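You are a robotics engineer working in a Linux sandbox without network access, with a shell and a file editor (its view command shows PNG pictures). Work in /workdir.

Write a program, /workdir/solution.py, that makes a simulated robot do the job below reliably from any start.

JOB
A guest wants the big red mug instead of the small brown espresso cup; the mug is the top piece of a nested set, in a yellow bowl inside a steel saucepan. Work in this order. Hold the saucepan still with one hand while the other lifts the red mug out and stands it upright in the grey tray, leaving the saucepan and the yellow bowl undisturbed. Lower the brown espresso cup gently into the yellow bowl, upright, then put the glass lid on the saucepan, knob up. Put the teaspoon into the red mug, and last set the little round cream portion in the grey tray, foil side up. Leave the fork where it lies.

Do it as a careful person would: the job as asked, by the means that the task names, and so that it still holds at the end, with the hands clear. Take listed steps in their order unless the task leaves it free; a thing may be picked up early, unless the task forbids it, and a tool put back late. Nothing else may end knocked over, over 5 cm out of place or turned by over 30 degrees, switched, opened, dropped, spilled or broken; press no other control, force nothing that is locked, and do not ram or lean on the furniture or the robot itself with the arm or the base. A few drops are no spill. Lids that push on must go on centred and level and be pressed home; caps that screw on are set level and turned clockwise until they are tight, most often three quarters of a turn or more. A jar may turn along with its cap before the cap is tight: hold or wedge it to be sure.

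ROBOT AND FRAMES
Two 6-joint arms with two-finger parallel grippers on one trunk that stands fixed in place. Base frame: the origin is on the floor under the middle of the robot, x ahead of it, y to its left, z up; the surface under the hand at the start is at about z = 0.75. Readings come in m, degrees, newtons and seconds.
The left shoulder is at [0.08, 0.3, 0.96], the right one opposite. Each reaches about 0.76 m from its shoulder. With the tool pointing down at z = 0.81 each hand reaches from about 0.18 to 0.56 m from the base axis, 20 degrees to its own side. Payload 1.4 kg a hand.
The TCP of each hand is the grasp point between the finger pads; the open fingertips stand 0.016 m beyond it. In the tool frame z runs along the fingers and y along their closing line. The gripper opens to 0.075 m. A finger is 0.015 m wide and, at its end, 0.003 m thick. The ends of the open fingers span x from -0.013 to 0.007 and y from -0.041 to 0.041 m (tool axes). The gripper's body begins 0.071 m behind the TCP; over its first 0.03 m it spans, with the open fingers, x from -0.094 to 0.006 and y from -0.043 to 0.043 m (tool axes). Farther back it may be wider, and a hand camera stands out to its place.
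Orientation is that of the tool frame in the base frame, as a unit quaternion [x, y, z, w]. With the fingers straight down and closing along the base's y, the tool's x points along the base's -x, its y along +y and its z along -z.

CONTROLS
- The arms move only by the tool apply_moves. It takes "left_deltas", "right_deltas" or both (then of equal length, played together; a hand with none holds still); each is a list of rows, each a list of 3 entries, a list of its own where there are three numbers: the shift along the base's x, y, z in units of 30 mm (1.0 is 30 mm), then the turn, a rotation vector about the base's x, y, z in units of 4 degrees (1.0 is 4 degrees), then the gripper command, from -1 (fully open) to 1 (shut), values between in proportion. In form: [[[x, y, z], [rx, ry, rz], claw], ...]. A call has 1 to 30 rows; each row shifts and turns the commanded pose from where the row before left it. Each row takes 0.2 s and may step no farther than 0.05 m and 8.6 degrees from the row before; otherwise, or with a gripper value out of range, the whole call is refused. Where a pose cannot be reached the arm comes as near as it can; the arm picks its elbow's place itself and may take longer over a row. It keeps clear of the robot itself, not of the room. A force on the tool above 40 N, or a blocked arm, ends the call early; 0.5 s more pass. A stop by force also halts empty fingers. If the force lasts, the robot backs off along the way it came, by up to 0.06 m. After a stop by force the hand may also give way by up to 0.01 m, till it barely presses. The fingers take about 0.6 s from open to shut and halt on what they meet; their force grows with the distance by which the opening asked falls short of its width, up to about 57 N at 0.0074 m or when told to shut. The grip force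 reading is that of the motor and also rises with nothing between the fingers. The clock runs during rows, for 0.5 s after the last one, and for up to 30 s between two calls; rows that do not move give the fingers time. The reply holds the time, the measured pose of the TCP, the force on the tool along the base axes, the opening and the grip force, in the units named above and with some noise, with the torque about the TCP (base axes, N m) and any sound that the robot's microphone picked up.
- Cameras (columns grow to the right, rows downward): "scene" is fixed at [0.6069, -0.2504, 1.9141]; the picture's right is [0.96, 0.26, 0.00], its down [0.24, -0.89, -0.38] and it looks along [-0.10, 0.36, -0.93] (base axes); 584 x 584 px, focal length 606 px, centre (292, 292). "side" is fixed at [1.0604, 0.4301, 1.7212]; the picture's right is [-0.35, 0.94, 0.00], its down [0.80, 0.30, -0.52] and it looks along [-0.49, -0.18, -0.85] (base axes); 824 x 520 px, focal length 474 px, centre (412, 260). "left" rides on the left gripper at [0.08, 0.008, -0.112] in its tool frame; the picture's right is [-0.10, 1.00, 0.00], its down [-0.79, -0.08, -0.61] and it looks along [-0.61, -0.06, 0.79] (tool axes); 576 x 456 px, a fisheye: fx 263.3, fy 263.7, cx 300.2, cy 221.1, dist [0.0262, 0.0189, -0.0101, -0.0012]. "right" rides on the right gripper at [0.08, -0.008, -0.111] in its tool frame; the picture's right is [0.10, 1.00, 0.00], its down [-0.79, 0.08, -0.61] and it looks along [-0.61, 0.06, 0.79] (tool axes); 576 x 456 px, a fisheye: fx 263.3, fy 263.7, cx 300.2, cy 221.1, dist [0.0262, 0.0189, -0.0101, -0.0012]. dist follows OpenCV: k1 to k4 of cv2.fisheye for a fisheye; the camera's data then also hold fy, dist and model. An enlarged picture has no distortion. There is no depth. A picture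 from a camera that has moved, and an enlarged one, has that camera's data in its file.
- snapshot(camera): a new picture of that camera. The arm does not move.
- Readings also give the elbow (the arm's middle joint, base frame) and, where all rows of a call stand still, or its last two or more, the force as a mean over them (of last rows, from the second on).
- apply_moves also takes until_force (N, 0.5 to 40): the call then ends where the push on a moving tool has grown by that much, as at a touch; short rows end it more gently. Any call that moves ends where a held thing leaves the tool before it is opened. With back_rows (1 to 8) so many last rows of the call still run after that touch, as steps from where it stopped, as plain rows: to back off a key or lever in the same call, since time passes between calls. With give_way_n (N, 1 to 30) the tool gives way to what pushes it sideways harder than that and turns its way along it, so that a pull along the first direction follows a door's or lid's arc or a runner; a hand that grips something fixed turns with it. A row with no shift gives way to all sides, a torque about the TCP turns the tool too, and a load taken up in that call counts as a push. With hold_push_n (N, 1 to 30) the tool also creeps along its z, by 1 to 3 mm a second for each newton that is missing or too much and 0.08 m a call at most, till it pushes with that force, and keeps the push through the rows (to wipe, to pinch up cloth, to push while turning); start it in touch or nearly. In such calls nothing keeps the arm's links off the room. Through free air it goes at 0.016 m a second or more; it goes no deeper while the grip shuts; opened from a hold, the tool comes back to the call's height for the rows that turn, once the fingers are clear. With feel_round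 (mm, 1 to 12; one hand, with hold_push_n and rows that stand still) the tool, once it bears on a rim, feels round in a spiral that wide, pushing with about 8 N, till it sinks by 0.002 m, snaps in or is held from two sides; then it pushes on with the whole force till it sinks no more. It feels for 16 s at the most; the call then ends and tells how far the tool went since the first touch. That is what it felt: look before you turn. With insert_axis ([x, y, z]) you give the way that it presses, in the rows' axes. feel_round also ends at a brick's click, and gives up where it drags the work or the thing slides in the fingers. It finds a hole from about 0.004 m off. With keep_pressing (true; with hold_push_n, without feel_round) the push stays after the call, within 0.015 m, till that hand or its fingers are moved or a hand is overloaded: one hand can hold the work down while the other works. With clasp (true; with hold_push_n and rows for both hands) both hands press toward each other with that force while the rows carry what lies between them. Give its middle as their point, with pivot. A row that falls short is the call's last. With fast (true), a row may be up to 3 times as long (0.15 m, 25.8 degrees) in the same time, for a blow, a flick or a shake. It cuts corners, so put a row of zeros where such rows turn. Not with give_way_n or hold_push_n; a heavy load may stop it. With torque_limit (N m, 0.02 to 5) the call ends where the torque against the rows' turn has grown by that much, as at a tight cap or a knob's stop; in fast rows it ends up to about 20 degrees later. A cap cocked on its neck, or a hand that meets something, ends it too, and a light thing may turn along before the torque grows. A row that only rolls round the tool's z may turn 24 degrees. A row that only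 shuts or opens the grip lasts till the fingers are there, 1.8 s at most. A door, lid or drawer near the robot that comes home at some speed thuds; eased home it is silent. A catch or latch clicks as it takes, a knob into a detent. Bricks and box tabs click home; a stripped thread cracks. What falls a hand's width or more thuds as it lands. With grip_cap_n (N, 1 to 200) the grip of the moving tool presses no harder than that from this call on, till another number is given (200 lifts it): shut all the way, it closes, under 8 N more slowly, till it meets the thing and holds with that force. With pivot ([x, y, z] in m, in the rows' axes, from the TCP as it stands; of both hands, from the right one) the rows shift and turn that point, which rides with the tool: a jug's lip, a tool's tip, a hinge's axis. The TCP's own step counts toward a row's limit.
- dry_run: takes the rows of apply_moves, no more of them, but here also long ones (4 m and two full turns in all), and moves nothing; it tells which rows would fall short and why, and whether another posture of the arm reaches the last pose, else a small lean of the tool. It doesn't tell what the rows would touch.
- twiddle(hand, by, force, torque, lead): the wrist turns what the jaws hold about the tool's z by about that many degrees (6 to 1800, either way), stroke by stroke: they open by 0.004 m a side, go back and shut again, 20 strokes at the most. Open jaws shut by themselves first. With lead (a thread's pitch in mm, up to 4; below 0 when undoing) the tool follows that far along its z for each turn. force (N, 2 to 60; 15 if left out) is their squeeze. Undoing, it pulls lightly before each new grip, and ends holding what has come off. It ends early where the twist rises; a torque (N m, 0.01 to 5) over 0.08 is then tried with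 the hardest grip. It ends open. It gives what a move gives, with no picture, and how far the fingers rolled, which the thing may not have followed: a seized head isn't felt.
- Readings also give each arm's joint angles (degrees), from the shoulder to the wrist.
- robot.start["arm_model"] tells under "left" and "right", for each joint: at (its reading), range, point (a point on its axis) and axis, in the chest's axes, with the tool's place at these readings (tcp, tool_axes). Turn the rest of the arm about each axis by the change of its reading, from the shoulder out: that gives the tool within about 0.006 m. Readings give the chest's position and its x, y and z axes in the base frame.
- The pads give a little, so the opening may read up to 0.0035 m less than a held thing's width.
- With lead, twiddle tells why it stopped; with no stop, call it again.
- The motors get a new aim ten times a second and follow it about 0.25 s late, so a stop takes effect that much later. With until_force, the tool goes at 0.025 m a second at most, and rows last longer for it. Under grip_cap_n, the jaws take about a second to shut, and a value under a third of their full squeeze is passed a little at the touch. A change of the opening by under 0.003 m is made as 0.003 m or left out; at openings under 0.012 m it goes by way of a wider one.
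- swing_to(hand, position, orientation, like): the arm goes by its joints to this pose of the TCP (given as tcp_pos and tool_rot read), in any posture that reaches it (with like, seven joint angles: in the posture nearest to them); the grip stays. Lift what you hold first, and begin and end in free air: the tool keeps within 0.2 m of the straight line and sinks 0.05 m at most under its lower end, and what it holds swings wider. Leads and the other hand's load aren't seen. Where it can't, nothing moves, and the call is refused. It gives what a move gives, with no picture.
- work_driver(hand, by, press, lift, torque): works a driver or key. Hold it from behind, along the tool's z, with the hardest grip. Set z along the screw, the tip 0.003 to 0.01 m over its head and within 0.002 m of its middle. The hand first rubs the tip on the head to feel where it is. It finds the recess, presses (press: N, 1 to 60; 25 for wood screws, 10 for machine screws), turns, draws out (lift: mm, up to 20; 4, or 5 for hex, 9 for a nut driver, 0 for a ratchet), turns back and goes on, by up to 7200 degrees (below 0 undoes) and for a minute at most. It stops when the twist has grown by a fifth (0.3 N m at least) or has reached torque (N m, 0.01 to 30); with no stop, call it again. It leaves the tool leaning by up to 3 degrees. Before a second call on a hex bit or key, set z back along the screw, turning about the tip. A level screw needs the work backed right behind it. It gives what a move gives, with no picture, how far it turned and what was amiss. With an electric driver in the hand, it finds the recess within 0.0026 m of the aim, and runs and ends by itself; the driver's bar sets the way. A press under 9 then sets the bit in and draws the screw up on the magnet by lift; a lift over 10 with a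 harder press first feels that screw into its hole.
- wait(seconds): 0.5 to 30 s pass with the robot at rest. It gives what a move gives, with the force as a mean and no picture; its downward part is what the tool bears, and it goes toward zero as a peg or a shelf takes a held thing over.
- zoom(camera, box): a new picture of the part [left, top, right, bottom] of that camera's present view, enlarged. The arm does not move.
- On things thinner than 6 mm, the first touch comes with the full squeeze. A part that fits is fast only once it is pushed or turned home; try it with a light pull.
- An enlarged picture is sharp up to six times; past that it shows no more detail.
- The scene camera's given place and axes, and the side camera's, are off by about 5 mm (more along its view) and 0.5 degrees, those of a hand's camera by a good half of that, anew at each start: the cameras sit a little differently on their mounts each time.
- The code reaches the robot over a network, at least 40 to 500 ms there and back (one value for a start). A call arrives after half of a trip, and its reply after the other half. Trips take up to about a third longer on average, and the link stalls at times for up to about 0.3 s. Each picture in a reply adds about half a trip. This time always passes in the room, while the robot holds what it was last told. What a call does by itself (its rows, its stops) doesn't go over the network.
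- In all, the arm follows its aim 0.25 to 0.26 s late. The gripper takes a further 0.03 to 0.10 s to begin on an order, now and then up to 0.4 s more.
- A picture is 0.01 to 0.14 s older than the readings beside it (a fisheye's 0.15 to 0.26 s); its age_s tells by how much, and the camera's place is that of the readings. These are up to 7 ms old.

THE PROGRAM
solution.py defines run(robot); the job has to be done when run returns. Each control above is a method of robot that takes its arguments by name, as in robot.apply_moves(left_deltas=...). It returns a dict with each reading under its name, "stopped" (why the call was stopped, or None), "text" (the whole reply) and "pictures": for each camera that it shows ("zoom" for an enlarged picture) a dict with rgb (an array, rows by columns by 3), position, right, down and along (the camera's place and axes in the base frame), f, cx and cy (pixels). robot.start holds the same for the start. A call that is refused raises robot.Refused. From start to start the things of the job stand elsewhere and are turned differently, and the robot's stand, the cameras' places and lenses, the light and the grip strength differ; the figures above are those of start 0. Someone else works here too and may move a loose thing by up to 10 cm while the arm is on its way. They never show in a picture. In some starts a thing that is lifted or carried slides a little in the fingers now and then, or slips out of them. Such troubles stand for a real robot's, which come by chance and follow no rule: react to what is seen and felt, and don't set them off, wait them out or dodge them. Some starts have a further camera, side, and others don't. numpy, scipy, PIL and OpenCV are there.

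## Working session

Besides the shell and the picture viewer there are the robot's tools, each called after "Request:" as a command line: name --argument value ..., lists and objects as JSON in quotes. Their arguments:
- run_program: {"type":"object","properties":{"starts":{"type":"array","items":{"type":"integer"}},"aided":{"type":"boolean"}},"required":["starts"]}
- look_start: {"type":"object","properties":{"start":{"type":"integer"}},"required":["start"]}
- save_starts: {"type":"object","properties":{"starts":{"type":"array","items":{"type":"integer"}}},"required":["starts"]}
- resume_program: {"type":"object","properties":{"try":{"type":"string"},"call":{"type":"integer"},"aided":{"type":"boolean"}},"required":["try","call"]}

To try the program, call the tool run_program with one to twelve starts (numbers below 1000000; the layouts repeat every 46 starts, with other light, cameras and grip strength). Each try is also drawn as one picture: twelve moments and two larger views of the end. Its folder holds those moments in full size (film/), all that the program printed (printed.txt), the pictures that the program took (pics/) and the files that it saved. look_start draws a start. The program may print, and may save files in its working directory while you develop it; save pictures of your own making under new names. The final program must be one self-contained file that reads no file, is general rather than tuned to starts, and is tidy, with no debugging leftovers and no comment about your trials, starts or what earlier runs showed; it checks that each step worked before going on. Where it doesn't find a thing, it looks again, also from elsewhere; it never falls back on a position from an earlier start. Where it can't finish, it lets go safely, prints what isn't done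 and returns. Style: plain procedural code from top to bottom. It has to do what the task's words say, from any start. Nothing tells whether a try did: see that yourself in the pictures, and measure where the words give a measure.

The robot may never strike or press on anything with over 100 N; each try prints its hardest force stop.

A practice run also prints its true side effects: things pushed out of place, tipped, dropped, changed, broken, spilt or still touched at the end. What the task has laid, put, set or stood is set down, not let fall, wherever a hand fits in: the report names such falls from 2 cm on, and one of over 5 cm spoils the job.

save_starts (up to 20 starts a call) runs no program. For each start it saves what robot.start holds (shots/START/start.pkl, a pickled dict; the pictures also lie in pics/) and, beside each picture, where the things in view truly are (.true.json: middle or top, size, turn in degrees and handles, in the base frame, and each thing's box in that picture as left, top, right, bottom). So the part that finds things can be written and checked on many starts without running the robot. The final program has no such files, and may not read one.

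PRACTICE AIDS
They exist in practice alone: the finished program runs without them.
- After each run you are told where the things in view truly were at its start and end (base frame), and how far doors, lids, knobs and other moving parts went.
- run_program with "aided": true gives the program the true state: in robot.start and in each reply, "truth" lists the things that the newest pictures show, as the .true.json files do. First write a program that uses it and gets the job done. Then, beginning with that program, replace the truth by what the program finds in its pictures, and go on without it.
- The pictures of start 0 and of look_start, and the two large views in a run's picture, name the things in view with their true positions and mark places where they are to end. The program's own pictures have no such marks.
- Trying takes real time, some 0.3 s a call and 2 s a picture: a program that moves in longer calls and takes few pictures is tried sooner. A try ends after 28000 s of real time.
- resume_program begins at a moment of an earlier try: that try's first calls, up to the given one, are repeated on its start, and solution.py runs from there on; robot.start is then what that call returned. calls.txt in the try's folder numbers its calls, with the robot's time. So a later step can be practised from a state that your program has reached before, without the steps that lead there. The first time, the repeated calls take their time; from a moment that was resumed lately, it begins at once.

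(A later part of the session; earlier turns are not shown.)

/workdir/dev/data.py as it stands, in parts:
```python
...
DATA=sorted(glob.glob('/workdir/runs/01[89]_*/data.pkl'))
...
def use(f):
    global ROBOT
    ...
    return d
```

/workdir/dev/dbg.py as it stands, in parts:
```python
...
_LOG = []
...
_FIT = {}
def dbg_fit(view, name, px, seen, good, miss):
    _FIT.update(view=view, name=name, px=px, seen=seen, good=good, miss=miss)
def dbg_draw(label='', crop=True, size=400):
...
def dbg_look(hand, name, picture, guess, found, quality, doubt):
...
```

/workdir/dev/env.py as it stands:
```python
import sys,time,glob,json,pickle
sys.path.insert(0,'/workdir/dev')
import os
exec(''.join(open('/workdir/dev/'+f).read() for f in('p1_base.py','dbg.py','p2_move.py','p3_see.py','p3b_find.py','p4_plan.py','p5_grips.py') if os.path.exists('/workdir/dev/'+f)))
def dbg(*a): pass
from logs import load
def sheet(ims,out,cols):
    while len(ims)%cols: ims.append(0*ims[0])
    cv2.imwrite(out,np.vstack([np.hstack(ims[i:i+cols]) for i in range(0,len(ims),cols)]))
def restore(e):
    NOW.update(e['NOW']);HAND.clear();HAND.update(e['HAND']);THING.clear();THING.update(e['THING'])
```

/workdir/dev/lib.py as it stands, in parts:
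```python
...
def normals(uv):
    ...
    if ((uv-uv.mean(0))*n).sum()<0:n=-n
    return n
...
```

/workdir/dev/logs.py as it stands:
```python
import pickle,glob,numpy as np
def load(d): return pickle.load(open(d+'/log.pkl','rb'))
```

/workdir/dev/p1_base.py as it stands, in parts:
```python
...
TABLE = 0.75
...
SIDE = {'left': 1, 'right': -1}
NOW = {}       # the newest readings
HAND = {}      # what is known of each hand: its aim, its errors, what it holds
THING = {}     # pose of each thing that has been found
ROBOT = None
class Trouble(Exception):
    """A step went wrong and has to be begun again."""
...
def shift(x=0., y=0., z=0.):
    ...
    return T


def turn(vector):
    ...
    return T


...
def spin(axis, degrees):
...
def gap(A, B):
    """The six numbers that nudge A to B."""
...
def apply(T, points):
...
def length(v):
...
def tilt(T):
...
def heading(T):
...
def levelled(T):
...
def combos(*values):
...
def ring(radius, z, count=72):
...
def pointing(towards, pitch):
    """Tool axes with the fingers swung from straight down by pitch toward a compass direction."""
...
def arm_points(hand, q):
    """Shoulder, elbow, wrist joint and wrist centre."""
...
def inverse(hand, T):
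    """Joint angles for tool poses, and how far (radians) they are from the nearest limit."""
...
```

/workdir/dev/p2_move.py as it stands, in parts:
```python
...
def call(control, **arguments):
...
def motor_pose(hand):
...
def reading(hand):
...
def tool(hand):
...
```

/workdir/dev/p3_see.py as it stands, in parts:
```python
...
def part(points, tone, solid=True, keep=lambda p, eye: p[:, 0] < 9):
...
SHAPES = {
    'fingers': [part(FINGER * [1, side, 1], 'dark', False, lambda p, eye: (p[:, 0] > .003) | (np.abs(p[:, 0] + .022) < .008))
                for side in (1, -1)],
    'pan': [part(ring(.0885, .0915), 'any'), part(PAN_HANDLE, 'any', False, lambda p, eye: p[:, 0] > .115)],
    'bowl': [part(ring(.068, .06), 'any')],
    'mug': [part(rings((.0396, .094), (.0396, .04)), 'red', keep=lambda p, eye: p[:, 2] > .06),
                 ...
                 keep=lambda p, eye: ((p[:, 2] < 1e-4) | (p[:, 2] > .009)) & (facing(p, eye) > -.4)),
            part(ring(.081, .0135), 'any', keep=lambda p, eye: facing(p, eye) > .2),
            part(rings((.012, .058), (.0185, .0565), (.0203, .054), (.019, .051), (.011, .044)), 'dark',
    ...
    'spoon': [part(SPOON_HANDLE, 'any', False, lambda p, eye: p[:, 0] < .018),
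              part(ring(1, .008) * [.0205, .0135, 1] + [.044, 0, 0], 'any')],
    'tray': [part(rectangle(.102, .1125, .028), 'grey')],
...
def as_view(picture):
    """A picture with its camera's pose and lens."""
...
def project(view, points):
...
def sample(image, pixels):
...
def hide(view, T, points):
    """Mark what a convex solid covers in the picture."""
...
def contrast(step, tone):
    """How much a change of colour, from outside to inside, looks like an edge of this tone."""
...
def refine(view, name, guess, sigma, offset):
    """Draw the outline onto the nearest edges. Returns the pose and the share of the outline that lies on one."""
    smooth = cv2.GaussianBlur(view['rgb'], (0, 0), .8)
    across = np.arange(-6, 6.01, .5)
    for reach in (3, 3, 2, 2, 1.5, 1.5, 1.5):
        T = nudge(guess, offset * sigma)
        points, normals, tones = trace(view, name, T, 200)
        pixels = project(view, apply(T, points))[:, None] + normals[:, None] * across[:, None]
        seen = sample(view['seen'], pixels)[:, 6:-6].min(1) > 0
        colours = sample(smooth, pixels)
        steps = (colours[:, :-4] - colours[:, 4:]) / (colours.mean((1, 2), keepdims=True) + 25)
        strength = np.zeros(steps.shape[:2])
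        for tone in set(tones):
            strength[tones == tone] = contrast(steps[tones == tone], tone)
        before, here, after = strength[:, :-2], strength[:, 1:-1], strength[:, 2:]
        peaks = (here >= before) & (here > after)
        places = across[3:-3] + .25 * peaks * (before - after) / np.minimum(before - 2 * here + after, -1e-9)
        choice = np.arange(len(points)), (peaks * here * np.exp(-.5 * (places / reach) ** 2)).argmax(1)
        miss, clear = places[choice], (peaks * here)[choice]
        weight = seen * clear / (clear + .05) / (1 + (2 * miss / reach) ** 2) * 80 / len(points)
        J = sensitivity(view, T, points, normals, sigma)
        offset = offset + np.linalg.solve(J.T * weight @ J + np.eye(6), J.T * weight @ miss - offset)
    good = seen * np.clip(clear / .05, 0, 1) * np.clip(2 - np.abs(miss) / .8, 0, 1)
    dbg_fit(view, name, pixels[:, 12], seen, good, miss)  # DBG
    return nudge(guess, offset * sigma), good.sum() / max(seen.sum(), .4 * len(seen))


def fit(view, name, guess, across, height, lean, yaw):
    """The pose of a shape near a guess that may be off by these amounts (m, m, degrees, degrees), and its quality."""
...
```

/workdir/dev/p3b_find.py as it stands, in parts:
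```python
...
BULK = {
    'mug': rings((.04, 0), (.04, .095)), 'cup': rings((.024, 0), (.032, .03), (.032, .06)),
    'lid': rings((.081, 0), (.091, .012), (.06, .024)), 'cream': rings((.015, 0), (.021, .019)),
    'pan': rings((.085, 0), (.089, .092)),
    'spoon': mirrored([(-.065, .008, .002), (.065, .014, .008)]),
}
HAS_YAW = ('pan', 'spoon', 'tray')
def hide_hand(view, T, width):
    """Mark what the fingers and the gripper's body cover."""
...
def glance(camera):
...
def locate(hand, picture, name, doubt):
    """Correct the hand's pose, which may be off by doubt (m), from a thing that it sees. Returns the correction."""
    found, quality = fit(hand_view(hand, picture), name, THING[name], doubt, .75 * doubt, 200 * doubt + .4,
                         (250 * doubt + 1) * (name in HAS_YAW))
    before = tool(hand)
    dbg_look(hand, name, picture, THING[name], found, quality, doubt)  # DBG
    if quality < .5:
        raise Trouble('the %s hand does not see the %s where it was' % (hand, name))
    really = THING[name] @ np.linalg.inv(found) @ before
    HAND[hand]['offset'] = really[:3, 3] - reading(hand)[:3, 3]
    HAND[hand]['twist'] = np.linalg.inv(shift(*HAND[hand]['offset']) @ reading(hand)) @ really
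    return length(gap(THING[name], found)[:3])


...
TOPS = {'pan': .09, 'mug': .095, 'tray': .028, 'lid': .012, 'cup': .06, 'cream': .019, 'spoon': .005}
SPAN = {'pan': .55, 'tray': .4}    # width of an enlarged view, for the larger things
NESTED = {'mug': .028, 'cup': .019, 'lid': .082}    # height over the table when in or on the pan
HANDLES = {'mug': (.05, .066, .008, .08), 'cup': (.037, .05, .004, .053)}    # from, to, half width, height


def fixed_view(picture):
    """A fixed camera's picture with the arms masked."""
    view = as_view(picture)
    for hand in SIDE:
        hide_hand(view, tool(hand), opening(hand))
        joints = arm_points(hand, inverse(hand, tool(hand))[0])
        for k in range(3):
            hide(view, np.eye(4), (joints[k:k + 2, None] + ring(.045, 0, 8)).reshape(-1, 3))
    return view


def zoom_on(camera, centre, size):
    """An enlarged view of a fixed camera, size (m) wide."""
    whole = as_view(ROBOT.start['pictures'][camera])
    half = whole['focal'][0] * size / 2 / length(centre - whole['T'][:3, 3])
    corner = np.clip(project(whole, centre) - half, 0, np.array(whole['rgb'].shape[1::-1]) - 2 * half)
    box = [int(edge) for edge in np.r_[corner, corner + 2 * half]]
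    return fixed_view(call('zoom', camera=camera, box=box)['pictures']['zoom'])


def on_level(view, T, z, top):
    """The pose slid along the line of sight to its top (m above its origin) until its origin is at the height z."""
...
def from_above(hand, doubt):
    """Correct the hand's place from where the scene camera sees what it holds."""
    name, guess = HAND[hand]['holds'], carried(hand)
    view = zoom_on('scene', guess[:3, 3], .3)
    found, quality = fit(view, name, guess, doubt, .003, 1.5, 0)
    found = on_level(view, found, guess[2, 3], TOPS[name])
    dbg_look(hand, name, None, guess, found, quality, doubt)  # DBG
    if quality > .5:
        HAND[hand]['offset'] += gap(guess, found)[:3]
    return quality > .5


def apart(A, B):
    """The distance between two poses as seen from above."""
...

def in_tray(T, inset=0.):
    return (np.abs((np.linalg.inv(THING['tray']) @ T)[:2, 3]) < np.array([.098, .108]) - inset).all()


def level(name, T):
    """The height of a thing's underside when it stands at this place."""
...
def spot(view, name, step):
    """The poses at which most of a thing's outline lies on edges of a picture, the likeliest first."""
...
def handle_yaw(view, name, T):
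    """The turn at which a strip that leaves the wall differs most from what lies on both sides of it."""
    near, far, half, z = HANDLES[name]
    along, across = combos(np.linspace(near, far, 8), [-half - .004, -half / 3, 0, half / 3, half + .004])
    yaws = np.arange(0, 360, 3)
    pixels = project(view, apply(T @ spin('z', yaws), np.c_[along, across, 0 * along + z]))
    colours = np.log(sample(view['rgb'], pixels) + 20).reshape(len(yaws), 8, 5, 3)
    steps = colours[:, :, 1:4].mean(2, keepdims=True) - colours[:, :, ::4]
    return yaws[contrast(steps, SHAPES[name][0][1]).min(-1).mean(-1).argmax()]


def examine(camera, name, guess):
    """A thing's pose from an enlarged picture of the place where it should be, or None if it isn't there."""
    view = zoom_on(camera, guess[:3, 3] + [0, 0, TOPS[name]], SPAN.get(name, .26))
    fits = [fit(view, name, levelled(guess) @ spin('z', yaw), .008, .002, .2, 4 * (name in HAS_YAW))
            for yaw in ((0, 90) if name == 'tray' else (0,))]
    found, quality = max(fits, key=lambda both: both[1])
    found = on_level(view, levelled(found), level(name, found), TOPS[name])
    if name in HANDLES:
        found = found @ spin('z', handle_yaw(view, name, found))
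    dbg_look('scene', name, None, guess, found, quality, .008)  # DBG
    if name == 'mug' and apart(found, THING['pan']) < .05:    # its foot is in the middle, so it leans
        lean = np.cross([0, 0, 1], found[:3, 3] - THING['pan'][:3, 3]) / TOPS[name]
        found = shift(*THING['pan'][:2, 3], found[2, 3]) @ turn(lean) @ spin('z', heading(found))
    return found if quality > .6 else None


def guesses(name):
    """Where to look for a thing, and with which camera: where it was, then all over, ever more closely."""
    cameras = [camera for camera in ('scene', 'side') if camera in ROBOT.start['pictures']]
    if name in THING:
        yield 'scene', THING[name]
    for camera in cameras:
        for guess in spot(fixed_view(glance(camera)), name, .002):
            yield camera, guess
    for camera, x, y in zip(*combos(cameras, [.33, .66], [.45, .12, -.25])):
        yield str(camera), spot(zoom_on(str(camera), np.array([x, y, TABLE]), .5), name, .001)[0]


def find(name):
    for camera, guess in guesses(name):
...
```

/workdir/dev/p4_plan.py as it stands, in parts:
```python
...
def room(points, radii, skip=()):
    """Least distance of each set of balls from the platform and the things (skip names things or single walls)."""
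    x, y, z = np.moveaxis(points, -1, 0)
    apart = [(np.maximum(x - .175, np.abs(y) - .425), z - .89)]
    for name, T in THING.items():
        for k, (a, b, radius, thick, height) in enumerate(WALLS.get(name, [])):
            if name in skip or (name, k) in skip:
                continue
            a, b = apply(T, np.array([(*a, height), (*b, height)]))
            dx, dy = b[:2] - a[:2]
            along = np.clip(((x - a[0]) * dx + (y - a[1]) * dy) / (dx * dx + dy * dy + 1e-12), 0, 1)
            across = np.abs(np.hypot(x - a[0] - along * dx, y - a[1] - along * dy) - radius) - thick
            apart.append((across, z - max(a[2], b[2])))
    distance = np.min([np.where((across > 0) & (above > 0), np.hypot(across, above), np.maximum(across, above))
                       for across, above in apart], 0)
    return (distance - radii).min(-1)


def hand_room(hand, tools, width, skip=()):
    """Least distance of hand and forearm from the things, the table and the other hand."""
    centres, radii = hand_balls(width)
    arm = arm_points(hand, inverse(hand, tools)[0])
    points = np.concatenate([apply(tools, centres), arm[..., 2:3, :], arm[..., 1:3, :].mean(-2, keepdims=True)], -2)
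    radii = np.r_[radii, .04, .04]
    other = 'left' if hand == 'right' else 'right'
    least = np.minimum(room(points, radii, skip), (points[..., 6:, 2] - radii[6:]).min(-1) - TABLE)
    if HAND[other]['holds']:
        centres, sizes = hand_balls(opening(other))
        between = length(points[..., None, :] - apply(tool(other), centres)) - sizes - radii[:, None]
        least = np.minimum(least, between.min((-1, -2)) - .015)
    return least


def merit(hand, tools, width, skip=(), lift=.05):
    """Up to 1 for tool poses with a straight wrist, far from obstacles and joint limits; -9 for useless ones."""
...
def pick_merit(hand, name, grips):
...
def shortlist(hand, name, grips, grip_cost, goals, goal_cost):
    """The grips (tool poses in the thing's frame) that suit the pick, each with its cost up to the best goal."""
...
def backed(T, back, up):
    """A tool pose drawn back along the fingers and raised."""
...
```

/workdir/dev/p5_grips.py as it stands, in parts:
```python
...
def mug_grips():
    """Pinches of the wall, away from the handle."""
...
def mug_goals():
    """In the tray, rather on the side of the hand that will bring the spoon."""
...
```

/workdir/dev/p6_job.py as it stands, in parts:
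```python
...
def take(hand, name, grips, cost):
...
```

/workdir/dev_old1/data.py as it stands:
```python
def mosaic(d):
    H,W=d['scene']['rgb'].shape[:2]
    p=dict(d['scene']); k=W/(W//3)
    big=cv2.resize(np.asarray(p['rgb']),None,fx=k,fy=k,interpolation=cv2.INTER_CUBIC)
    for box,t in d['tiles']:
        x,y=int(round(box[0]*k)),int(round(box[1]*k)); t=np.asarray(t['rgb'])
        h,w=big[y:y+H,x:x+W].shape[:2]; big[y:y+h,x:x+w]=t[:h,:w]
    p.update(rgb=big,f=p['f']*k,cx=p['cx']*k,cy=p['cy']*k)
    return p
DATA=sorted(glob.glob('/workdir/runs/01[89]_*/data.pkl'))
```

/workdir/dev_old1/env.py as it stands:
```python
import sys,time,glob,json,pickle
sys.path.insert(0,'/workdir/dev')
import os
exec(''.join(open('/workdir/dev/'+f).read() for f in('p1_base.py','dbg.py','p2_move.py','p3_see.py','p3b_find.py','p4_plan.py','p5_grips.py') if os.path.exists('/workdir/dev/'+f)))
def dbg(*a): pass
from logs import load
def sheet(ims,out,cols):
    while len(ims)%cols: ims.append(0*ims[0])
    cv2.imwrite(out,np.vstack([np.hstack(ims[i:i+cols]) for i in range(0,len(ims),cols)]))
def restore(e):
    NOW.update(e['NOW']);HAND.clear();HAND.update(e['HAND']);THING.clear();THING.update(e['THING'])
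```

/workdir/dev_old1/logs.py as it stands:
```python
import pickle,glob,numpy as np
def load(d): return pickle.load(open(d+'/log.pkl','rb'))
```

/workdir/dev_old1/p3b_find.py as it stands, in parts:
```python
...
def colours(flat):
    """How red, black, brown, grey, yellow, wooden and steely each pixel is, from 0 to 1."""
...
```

View /tmp/s.jpg

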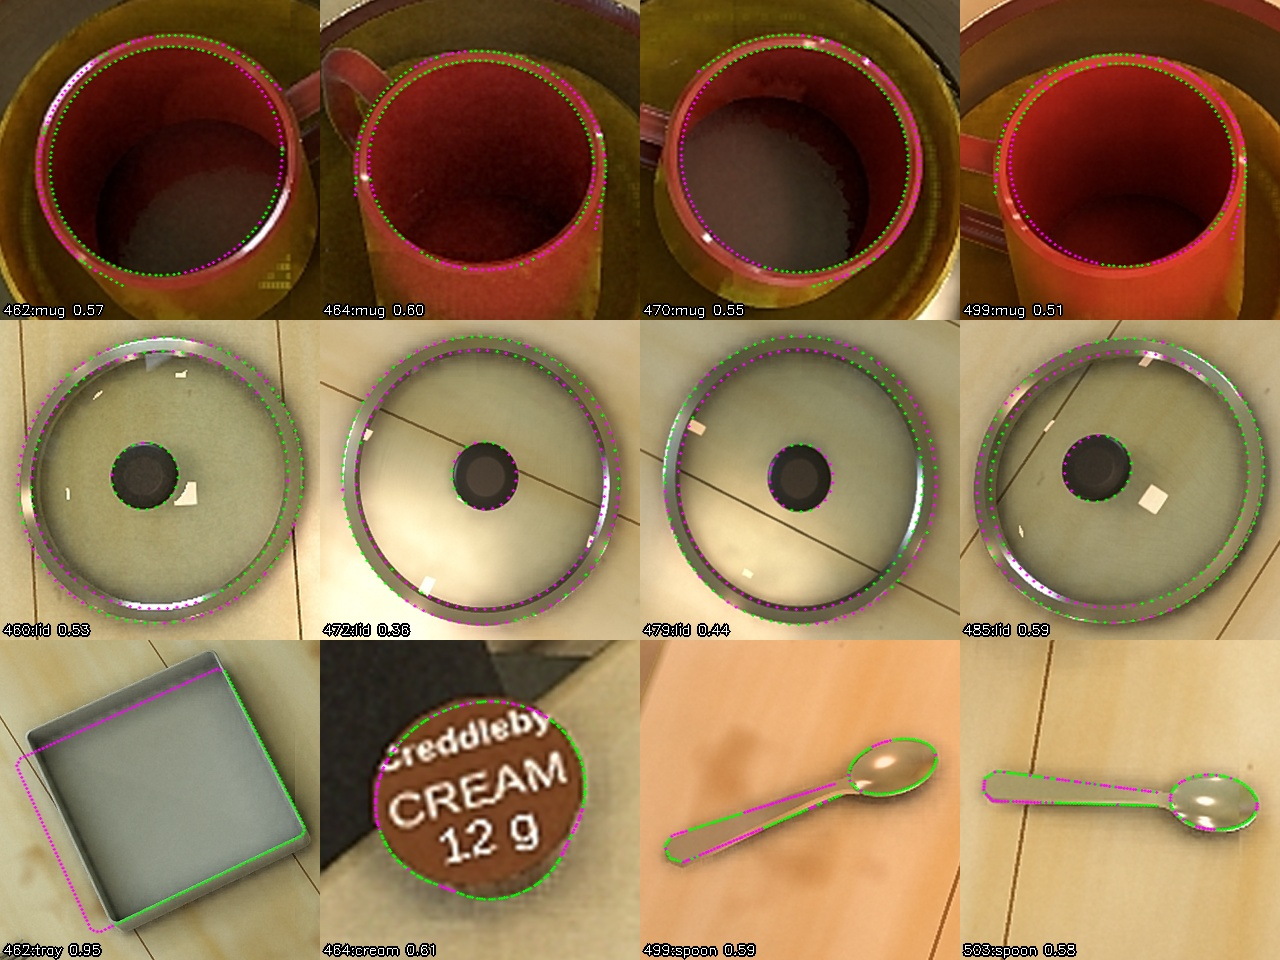

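```bash
cd /workdir; python3 - <<'E'
s=open('dev/p3b_find.py').read()
s=s.replace("@ spin('z', yaw), .008, .002, .2, 4 * (name in HAS_YAW))","@ spin('z', yaw), .008, .015, .7, 4 * (name in HAS_YAW))")
s=s.replace("fit(view, name, guess, doubt, .003, 1.5, 0)","fit(view, name, guess, doubt, .015, 1.5, 0)")
open('dev/p3b_find.py','w').write(s)
s=open('dev/p3_see.py').read()
old=s[s.index("    good = seen * np.clip(clear"):s.index("    dbg_fit(")]
s=s.replace(old,"""    beside = normals[:, None, ::-1] * [1, -1]
    on_edge = pixels[:, 12:13] + normals[:, None] * miss[:, None, None]
    crossed = contrast((sample(smooth, on_edge + beside) - sample(smooth, on_edge - beside))[:, 0], 'any')
    clear = clear - crossed / (colours.mean((1, 2)) + 25)
    good = seen * np.clip(clear / .06, 0, 1) * np.clip(2 - np.abs(miss), 0, 1)
""")
open('dev/p3_see.py','w').write(s)
E
cat > /tmp/a7.py <<'E'
exec(open('/workdir/dev/env.py').read()); exec(open('/workdir/dev/data.py').read())
R={}; ims=[]
for f in DATA[int(sys.argv[1])::2]:
    d=use(f); s=f.split('start')[1][:3]
    for n in TOPS:
        T=d['truth'][n].copy()
        if n!='pan': T[:2,3]+=(THING['pan']-d['truth']['pan'])[:2,3]
        r=examine('scene',n,T); q=_LOG[-1]['quality']; R.setdefault(n,[[],[]])[0].append((round(q,2),s))
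        P=_LOG[-1]['found']
        if n in('spoon','cream','lid','tray'):
            gs=spot(zoom_on('scene',np.array([.33,.45,.75]),.5),n,.001)[1:2]+spot(zoom_on('scene',np.array([.66,-.25,.75]),.5),n,.001)[:1] if n=='spoon' else spot(fixed_view(glance('scene')),n,.002)[:2]
            for g in gs:
                if apart(g,P)>.03:
                    examine('scene',n,g); q=_LOG[-1]['quality']; R[n][1].append((round(q,2),s)); ims.append((q,dbg_draw('%s %s %.2f'%(s,n,q),size=210)))
        THING[n]=P
pickle.dump((R,ims),open('/tmp/r%s.pkl'%sys.argv[1],'wb'))
E
cat > /tmp/a8.py <<'E'
exec(open('/workdir/dev/env.py').read())
(A,i1),(B,i2)=[pickle.load(open('/tmp/r%d.pkl'%k,'rb')) for k in(0,1)]
for n in A: print(n,'true',[(float(a),b) for a,b in sorted(A[n][0]+B[n][0])[:5]],'false',[(float(a),b) for a,b in sorted(A[n][1]+B[n][1])[::-1][:5]])
sheet([im for q,im in sorted(i1+i2,key=lambda x:-x[0])[:12]],'/tmp/s.jpg',6)
E
export OMP_NUM_THREADS=1; python3 /tmp/a7.py 0 & python3 /tmp/a7.py 1; wait; python3 /tmp/a8.py
```

```text
pan true [(0.92, '488'), (0.93, '499'), (0.94, '463'), (0.95, '466'), (0.95, '480')] false []
mug true [(0.63, '499'), (0.64, '488'), (0.71, '463'), (0.74, '479'), (0.75, '468')] false []
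tray true [(0.76, '464'), (0.78, '480'), (0.81, '465'), (0.81, '492'), (0.84, '461')] false [(0.57, '488'), (0.48, '479'), (0.47, '496'), (0.47, '485'), (0.46, '461')]
lid true [(0.51, '468'), (0.53, '479'), (0.53, '480'), (0.55, '472'), (0.57, '465')] false [(0.71, '485'), (0.7, '471'), (0.26, '462'), (0.25, '477'), (0.25, '470')]
cup true [(0.85, '479'), (0.86, '468'), (0.86, '493'), (0.88, '485'), (0.88, '496')] false []
cream true [(0.66, '464'), (0.68, '479'), (0.8, '460'), (0.81, '472'), (0.83, '461')] false [(0.34, '460'), (0.29, '464'), (0.28, '493'), (0.28, '471'), (0.27, '477')]
spoon true [(0.63, '499'), (0.66, '480'), (0.66, '493'), (0.69, '503'), (0.72, '464')] false [(0.58, '480'), (0.57, '465'), (0.56, '492'), (0.54, '493'), (0.51, '464')]
```

View /tmp/s.jpg

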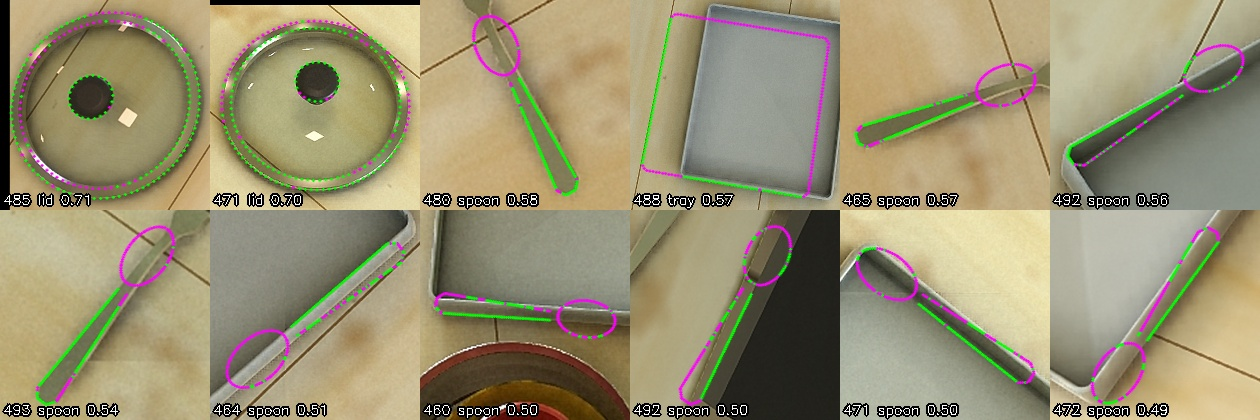

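```bash
cd /workdir; cat > /tmp/a9.py <<'E'
exec(open('/workdir/dev/env.py').read()); exec(open('/workdir/dev/data.py').read())
ims=[]
for f in DATA[::2]:
    d=use(f); s=f.split('start')[1][:3]; find('pan')
    T=d['truth']['lid'].copy(); T[:2,3]+=(THING['pan']-d['truth']['pan'])[:2,3]
    examine('scene','lid',T); P=_LOG[-1]['found']; v=_FIT['view']
    r=np.arange(.070,.097,.00015); a=np.radians(np.arange(0,360,1.5))
    pts=np.stack([r[None]*np.cos(a)[:,None],r[None]*np.sin(a)[:,None],0*r[None]*a[:,None]+.0125],-1)
    im=sample(v['rgb'],project(v,apply(P,pts.reshape(-1,3)).reshape(pts.shape)))[...,::-1].clip(0,255).astype(np.uint8).copy()
    for x in(.075,.08,.085,.09): im[::8,int((x-.07)/.00015)]=(0,0,255)
    e=apply(np.linalg.inv(P),v['T'][None,:3,3])[0]
    k=int(np.degrees(np.arctan2(e[1],e[0]))%360/1.5); im=np.roll(im,120-k,0)
    cv2.putText(im,'%s %.0f'%(s,np.degrees(np.arctan2(length(e[:2]),e[2]))),(2,12),0,.45,(255,0,0)); ims.append(im)
sheet(ims,'/tmp/s.jpg',6)
E
python3 /tmp/a9.py
```

```text
(no output)
```

View /tmp/s.jpg

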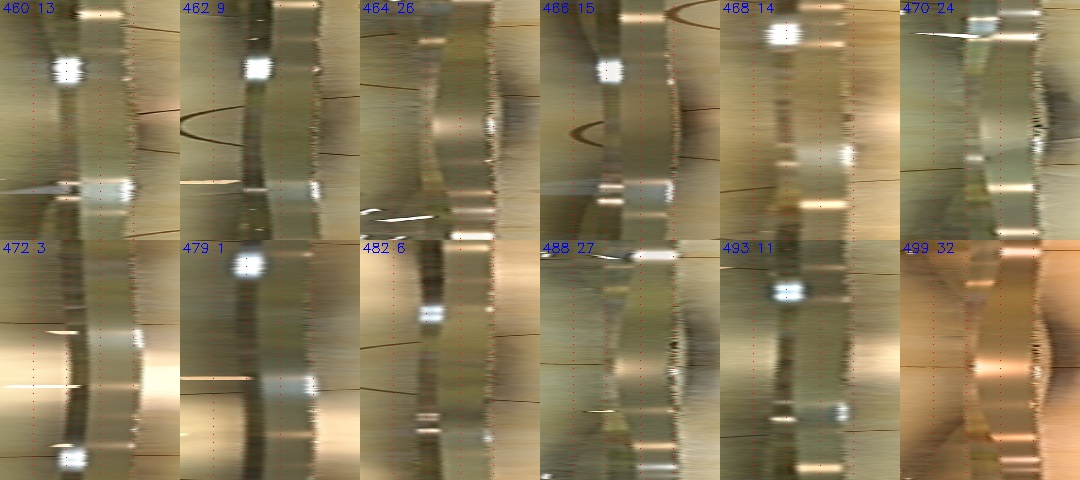

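```bash
cd /workdir; python3 - <<'E'
s=open('dev/p3_see.py').read()
s=s.replace("ring(.081, .0135)","ring(.0817, .014)")
s=s.replace("""              part(ring(1, .008) * [.0205, .0135, 1] + [.044, 0, 0], 'any')],""","""              *2 * [part(ring(1, .008) * [.0205, .0135, 1] + [.044, 0, 0], 'any')]],    # the bowl tells it from a fork""")
open('dev/p3_see.py','w').write(s)
s=open('dev/p3b_find.py').read()
s=s.replace("""HANDLES = {'mug': (.05, .066, .008, .08), 'cup': (.037, .05, .004, .053)}    # from, to, half width, height
""","""HANDLES = {'mug': ([.048, .056, .064, .07, .073], [.078, .077, .074, .067, .055], .007),    # radii, heights, half width
           'cup': ([.038, .044, .05, .053, .054], [.049, .048, .045, .04, .033], .003)}
""")
a=s.index("    near, far, half, z = HANDLES"); b=s.index("    steps = colours[:, :, 1:4]")
s=s[:a]+"""    radii, heights, half = HANDLES[name]
    k, across = combos(range(5), [-half - .003, -half / 3, 0, half / 3, half + .003])
    yaws = np.arange(0, 360, 3)
    pixels = project(view, apply(T @ spin('z', yaws), np.c_[np.take(radii, k), across, np.take(heights, k)]))
    colours = np.log(sample(view['rgb'], pixels) + 20).reshape(len(yaws), 5, 5, 3)
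"""+s[b:]
s=s.replace("return found if quality > .6 else None","return found if quality > {'tray': .65, 'spoon': .55}.get(name, .5) else None")
s=s.replace("""    for camera in cameras:
        for guess in spot(fixed_view(glance(camera)), name, .002):
            yield camera, guess
    for camera, x, y in zip(*combos(cameras, [.33, .66], [.45, .12, -.25])):
        yield str(camera), spot(zoom_on(str(camera), np.array([x, y, TABLE]), .5), name, .001)[0]
""","""    for camera in cameras:
        if name != 'spoon':    # too thin for the whole picture
            for guess in spot(fixed_view(glance(camera)), name, .002):
                yield camera, guess
        for x, y in zip(*combos([.33, .66], [.45, .12, -.25])):
            for guess in spot(zoom_on(camera, np.array([x, y, TABLE]), .5), name, .001)[:2]:
                yield camera, guess
""")
open('dev/p3b_find.py','w').write(s)
E
cat > /tmp/b2.py <<'E'
exec(open('/workdir/dev/env.py').read()); exec(open('/workdir/dev/data.py').read())
ims=[]
for s in ('499','471','503','477','470','464'):
  for n in ('cup','mug'):
    d=use([f for f in DATA if 'start'+s in f][0]); find('pan')
    T=d['truth'][n].copy(); T[:2,3]+=(THING['pan']-d['truth']['pan'])[:2,3]
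    P=examine('scene',n,T); v=_FIT['view']; Q=P@spin('z',heading(T)-heading(P))
    r,z,_=HANDLES[n]; _FIT['px']=np.r_[project(v,apply(Q,np.c_[r,np.zeros(5),z])),project(v,apply(Q,ring(.03,.06,4)))]; _FIT['good']=np.ones(9); _FIT['seen']=np.ones(9)
    ims.append(dbg_draw('%s %.0f'%(s,heading(P)-heading(T)),size=210))
sheet(ims[::2]+ims[1::2],'/tmp/s.jpg',6)
E
python3 /tmp/b2.py
```

```text
(no output)
```

View /tmp/s.jpg

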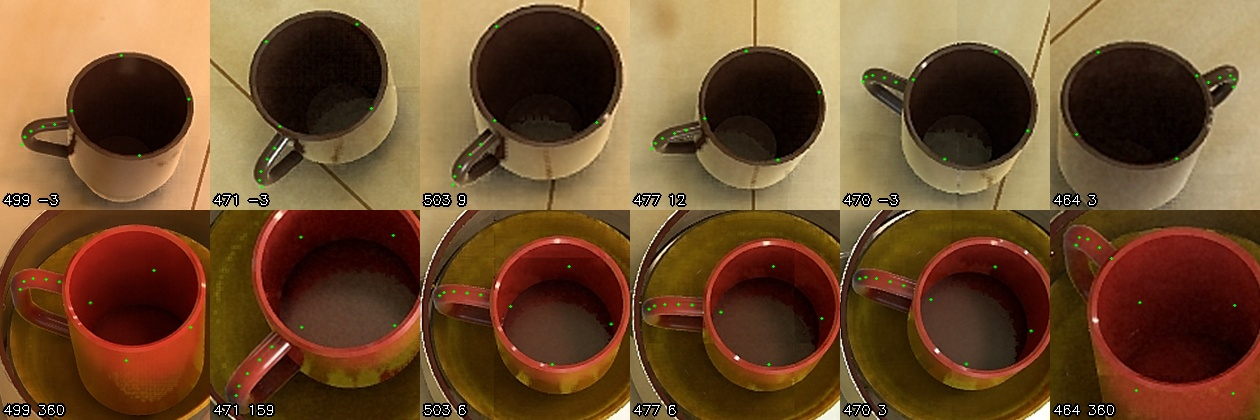

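```bash
cd /workdir; cat > /tmp/b3.py <<'E'
exec(open('/workdir/dev/env.py').read()); exec(open('/workdir/dev/data.py').read())
if not os.path.exists('/tmp/hv.pkl'):
  S=[]
  for f in DATA:
    d=use(f); find('pan')
    for n in ('cup','mug'):
      T=d['truth'][n].copy(); T[:2,3]+=(THING['pan']-d['truth']['pan'])[:2,3]
      examine('scene',n,T); S.append((n,_FIT['view'],_LOG[-1]['found'],heading(T)))
  pickle.dump(S,open('/tmp/hv.pkl','wb'))
S=pickle.load(open('/tmp/hv.pkl','rb'))
for out in (.003,.006,.01,.014):
 for w in (0,.5,1):
  R={'cup':[],'mug':[]};M={'cup':[],'mug':[]}
  for n,view,T,y in S:
    radii, heights, half = HANDLES[n]
    k, across = combos(range(5), [-half - out, -half / 3, 0, half / 3, half + out])
    yaws = np.arange(0, 360, 3)
    pixels = project(view, apply(T @ spin('z', yaws), np.c_[np.take(radii, k), across, np.take(heights, k)]))
    colours = np.log(sample(view['rgb'], pixels) + 20).reshape(len(yaws), 5, 5, 3)
    steps = colours[:, :, 1:4].mean(2, keepdims=True) - colours[:, :, ::4]
    c=contrast(steps, SHAPES[n][0][1]); sc=(w*c.min(-1)+(1-w)*c.mean(-1)).mean(-1)
    e=np.abs((heading(T)+yaws-y+180)%360-180); R[n].append(e[sc.argmax()]); M[n].append(sc[e>35].max()/sc[e<35].max())
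  print(out,w,*['%s err %s ratio %s'%(n,np.sort(R[n])[-3:].round(),np.sort(M[n])[-3:].round(2)) for n in R])
E
python3 /tmp/b3.py
```

```text
0.003 0 cup err [ 3.  9. 12.] ratio [0.54 0.61 0.88] mug err [3. 3. 3.] ratio [0.53 0.62 0.76]
0.003 0.5 cup err [ 3.  9. 12.] ratio [0.63 0.68 0.91] mug err [  6.   6. 159.] ratio [0.63 0.75 1.05]
0.003 1 cup err [ 3.  9. 12.] ratio [0.66 0.91 0.96] mug err [  6.   6. 159.] ratio [0.81 0.92 1.1 ]
0.006 0 cup err [ 3.  3. 12.] ratio [0.45 0.64 0.98] mug err [3. 3. 3.] ratio [0.51 0.54 0.73]
0.006 0.5 cup err [ 6. 12. 48.] ratio [0.5  0.7  1.09] mug err [3. 3. 6.] ratio [0.5  0.59 0.71]
0.006 1 cup err [ 6. 12. 48.] ratio [0.57 0.77 1.19] mug err [3. 3. 6.] ratio [0.49 0.62 0.66]
0.01 0 cup err [3. 9. 9.] ratio [0.52 0.55 0.82] mug err [3. 3. 3.] ratio [0.47 0.5  0.51]
0.01 0.5 cup err [9. 9. 9.] ratio [0.55 0.56 0.8 ] mug err [3. 3. 3.] ratio [0.42 0.43 0.45]
0.01 1 cup err [ 9.  9. 12.] ratio [0.56 0.72 0.77] mug err [3. 6. 6.] ratio [0.38 0.38 0.43]
0.014 0 cup err [3. 9. 9.] ratio [0.48 0.53 0.7 ] mug err [3. 3. 3.] ratio [0.48 0.49 0.49]
0.014 0.5 cup err [3. 9. 9.] ratio [0.55 0.55 0.65] mug err [3. 3. 3.] ratio [0.47 0.47 0.48]
0.014 1 cup err [3. 9. 9.] ratio [0.59 0.66 0.66] mug err [3. 3. 6.] ratio [0.46 0.47 0.47]
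```

```bash
cd /workdir; python3 - <<'E'
s=open('dev/p3b_find.py').read()
s=s.replace("[-half - .003, -half / 3, 0, half / 3, half + .003]","[-half - .014, -half / 3, 0, half / 3, half + .014]")
s=s.replace(".min(-1).mean(-1).argmax()]",".mean((1, 2)).argmax()]")
s=s.replace("differs most from what lies on both sides of it","differs most from what lies beside it")
# camera height
s=s.replace('''    view = as_view(picture)
    for hand in SIDE:
        hide_hand(view, tool(hand)''','''    view = as_view(picture)
    view['T'][2, 3] += RISE.get(camera, 0.)
    for hand in SIDE:
        hide_hand(view, tool(hand)''').replace("def fixed_view(picture):","def fixed_view(camera, picture):")
s=s.replace("return fixed_view(call('zoom'","return fixed_view(camera, call('zoom'").replace("fixed_view(glance(camera))","fixed_view(camera, glance(camera))")
s=s.replace("HANDLES = {","RISE = {}    # how much higher each fixed camera is than given\nHANDLES = {",1)
s=s.replace("fit(view, name, guess, doubt, .015, 1.5, 0)","fit(view, name, guess, doubt, .01, 1.5, 0)")
a=s.index("def examine("); b=s.index("def guesses(")
s=s[:a]+'''def examine(camera, name, guess):
    """A thing's pose from an enlarged picture of the place where it should be, or None if it isn't there."""
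    view = zoom_on(camera, guess[:3, 3] + [0, 0, TOPS[name]], SPAN.get(name, .26))
    if name == 'pan' and in_pan('lid'):
        hide(view, THING['lid'], BULK['lid'] * [1.1, 1.1, 1])
    height, lean = .004 if camera in RISE else .015, 2 if name == 'lid' else .5
    fits = [fit(view, name, levelled(guess) @ spin('z', yaw), .008, height, lean, 4 * (name in HAS_YAW))
            for yaw in ((0, 90) if name == 'tray' else (0,))]
    found, quality = max(fits, key=lambda both: both[1])
    dbg_look(camera, name, None, guess, on_level(view, found, level(name, found), TOPS[name]), quality, .008)  # DBG
    if quality < {'tray': .65, 'spoon': .55}.get(name, .5):
        return None
    if name == 'pan' and camera not in RISE:    # its size in the picture tells how far off the camera is
        RISE[camera] = TABLE - found[2, 3]
        return examine(camera, name, shift(z=RISE[camera]) @ found)
    found = on_level(view, found if name == 'lid' else levelled(found), level(name, found), TOPS[name])
    if name in HANDLES:
        found = found @ spin('z', handle_yaw(view, name, found))
    if name == 'mug' and apart(found, THING['pan']) < .05:    # its foot is in the middle, so it leans
        lean = np.cross([0, 0, 1], found[:3, 3] - THING['pan'][:3, 3]) / TOPS[name]
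        found = shift(*THING['pan'][:2, 3], found[2, 3]) @ turn(lean) @ spin('z', heading(found))
    return found


'''+s[b:]
s=s.replace('''def in_tray(T''','''def in_pan(name):
    return name in THING and 'pan' in THING and apart(THING[name], THING['pan']) < .05


def in_tray(T''')
s+='''

def hidden(name):
    """Whether an arm, the lid or the mug keeps the scene camera from seeing a thing where it was."""
    if name not in THING:
        return False
    view = fixed_view('scene', ROBOT.start['pictures']['scene'])
    top = project(view, apply(THING[name], SHAPES[name][0][0]))
    covered = name == 'cup' and in_pan('cup') and in_pan('lid')
    return covered or sample(view['seen'], top[None]).mean() < .6 or (name == 'spoon' and spoon_in_mug())


def spoon_in_mug():
    return tilt(THING['spoon']) > 40
'''
s=s.replace('''    really = THING[name] @ np.linalg.inv(found) @ before
    HAND[hand]['offset']''','''    really = THING[name] @ np.linalg.inv(found) @ before
    if length(gap(reading(hand), really)[:3]) > .055 or length(gap(reading(hand), really)[3:]) > .25:
        raise Trouble('the %s is not where it was' % name)
    HAND[hand]['offset']''')
open('dev/p3b_find.py','w').write(s)

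s=open('dev/p4_plan.py').read()
s=s.replace('''        between = length(points[..., None, :] - apply(tool(other), centres)) - sizes - radii[:, None]
''','''        arm = arm_points(other, inverse(other, tool(other))[0])
        centres = np.r_[apply(tool(other), centres), arm[1:], [arm[1:3].mean(0)]]
        between = length(points[..., None, :] - centres) - np.r_[sizes, [.07] * 4] - radii[:, None]
''')
s=s.replace('''            if name in skip or (name, k) in skip:
                continue
''','''            if name in skip or (name, k) in skip or name == HAND['left']['holds'] != 'pan' or name == HAND['right']['holds'] != 'pan':
                continue
''') if 0 else s
open('dev/p4_plan.py','w').write(s)
E
cat > /tmp/b4.py <<'E'
exec(open('/workdir/dev/env.py').read()); exec(open('/workdir/dev/data.py').read())
seen=set()
for f in DATA+['x']:
    if f!='x': d=use(f); THING.update(d['truth']); THING.pop('fork')
    else:
        for n in('pan','mug'): THING[n]=shift(.05,.0,0)@d['truth'][n]
    key=tuple(THING['pan'][:2,3].round(2))
    if key in seen: continue
    seen.add(key); o='%.2f %.2f'%key
    for pitch in (15,30,40,50):
        HAND['left']['holds']=None
        G=shift(.225,0,.087)@pointing(180,pitch); T=THING['pan']@G
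        m=merit('left',T[None],.05,[('pan',1)],.035)[0]
        NOW['left_tcp_pos']=T[:3,3]; NOW['left_tool_rot']=Rotation.from_matrix(T[:3,:3]).as_quat(); NOW['left_gripper_width']=.024; HAND['left']['holds']='pan'
        g,c=shortlist('right','mug',*mug_grips(),*mug_goals()); v=pick_merit('right','mug',g)-c; B=THING['mug']@g[v.argmax()]
        a=arm_points('left',inverse('left',T)[0])[2:]; w=min(length(a[:,None]-arm_points('right',inverse('right',X)[0])[2:]).min() for X in(B,backed(B,.07,.045)))
        o+=' | p%d L%.2f R%.2f pitch %.0f d %.3f'%(pitch,m,v.max(),180-tilt(B),w)
    print(o)
r=[]
for s in range(60):
    st=pickle.load(open(f'shots/{s}/start.pkl','rb')); NOW.update(st)
    for h in SIDE:
        r.append((round(float(fit(as_view(st['pictures'][h]),'fingers',motor_pose(h),.003,.003,.3,.3)[1]),2),s,h[0]))
print(sorted(r)[:8])
E
python3 /tmp/b4.py
```

```text
0.55 0.13 | p15 L0.96 R1.55 pitch 51 d 0.170 | p30 L0.39 R1.55 pitch 51 d 0.203 | p40 L-9.00 R1.55 pitch 51 d 0.228 | p50 L-9.00 R1.55 pitch 51 d 0.253
0.60 0.18 | p15 L0.99 R0.77 pitch 66 d 0.141 | p30 L0.98 R0.77 pitch 66 d 0.166 | p40 L0.96 R0.77 pitch 66 d 0.187 | p50 L0.94 R0.77 pitch 66 d 0.211
0.60 0.13 | p15 L0.98 R0.74 pitch 57 d 0.148 | p30 L0.96 R0.74 pitch 57 d 0.177 | p40 L0.94 R0.74 pitch 57 d 0.200 | p50 L0.91 R0.74 pitch 57 d 0.224
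0.55 0.18 | p15 L0.97 R0.70 pitch 57 d 0.150 | p30 L0.41 R0.70 pitch 58 d 0.154 | p40 L-9.00 R0.70 pitch 58 d 0.179 | p50 L-9.00 R0.70 pitch 58 d 0.205
0.50 0.18 | p15 L0.79 R1.23 pitch 51 d 0.177 | p30 L-9.00 R1.23 pitch 51 d 0.210 | p40 L-9.00 R1.23 pitch 51 d 0.235 | p50 L-9.00 R1.23 pitch 51 d 0.260
0.45 0.23 | p15 L0.80 R1.60 pitch 53 d 0.193 | p30 L-9.00 R1.60 pitch 53 d 0.230 | p40 L-9.00 R1.60 pitch 53 d 0.254 | p50 L-9.00 R1.60 pitch 53 d 0.279
[(0.4, 12, 'l'), (0.42, 32, 'l'), (0.43, 58, 'l'), (0.53, 33, 'l'), (0.55, 8, 'l'), (0.56, 20, 'l'), (0.57, 24, 'l'), (0.57, 39, 'l')]
```

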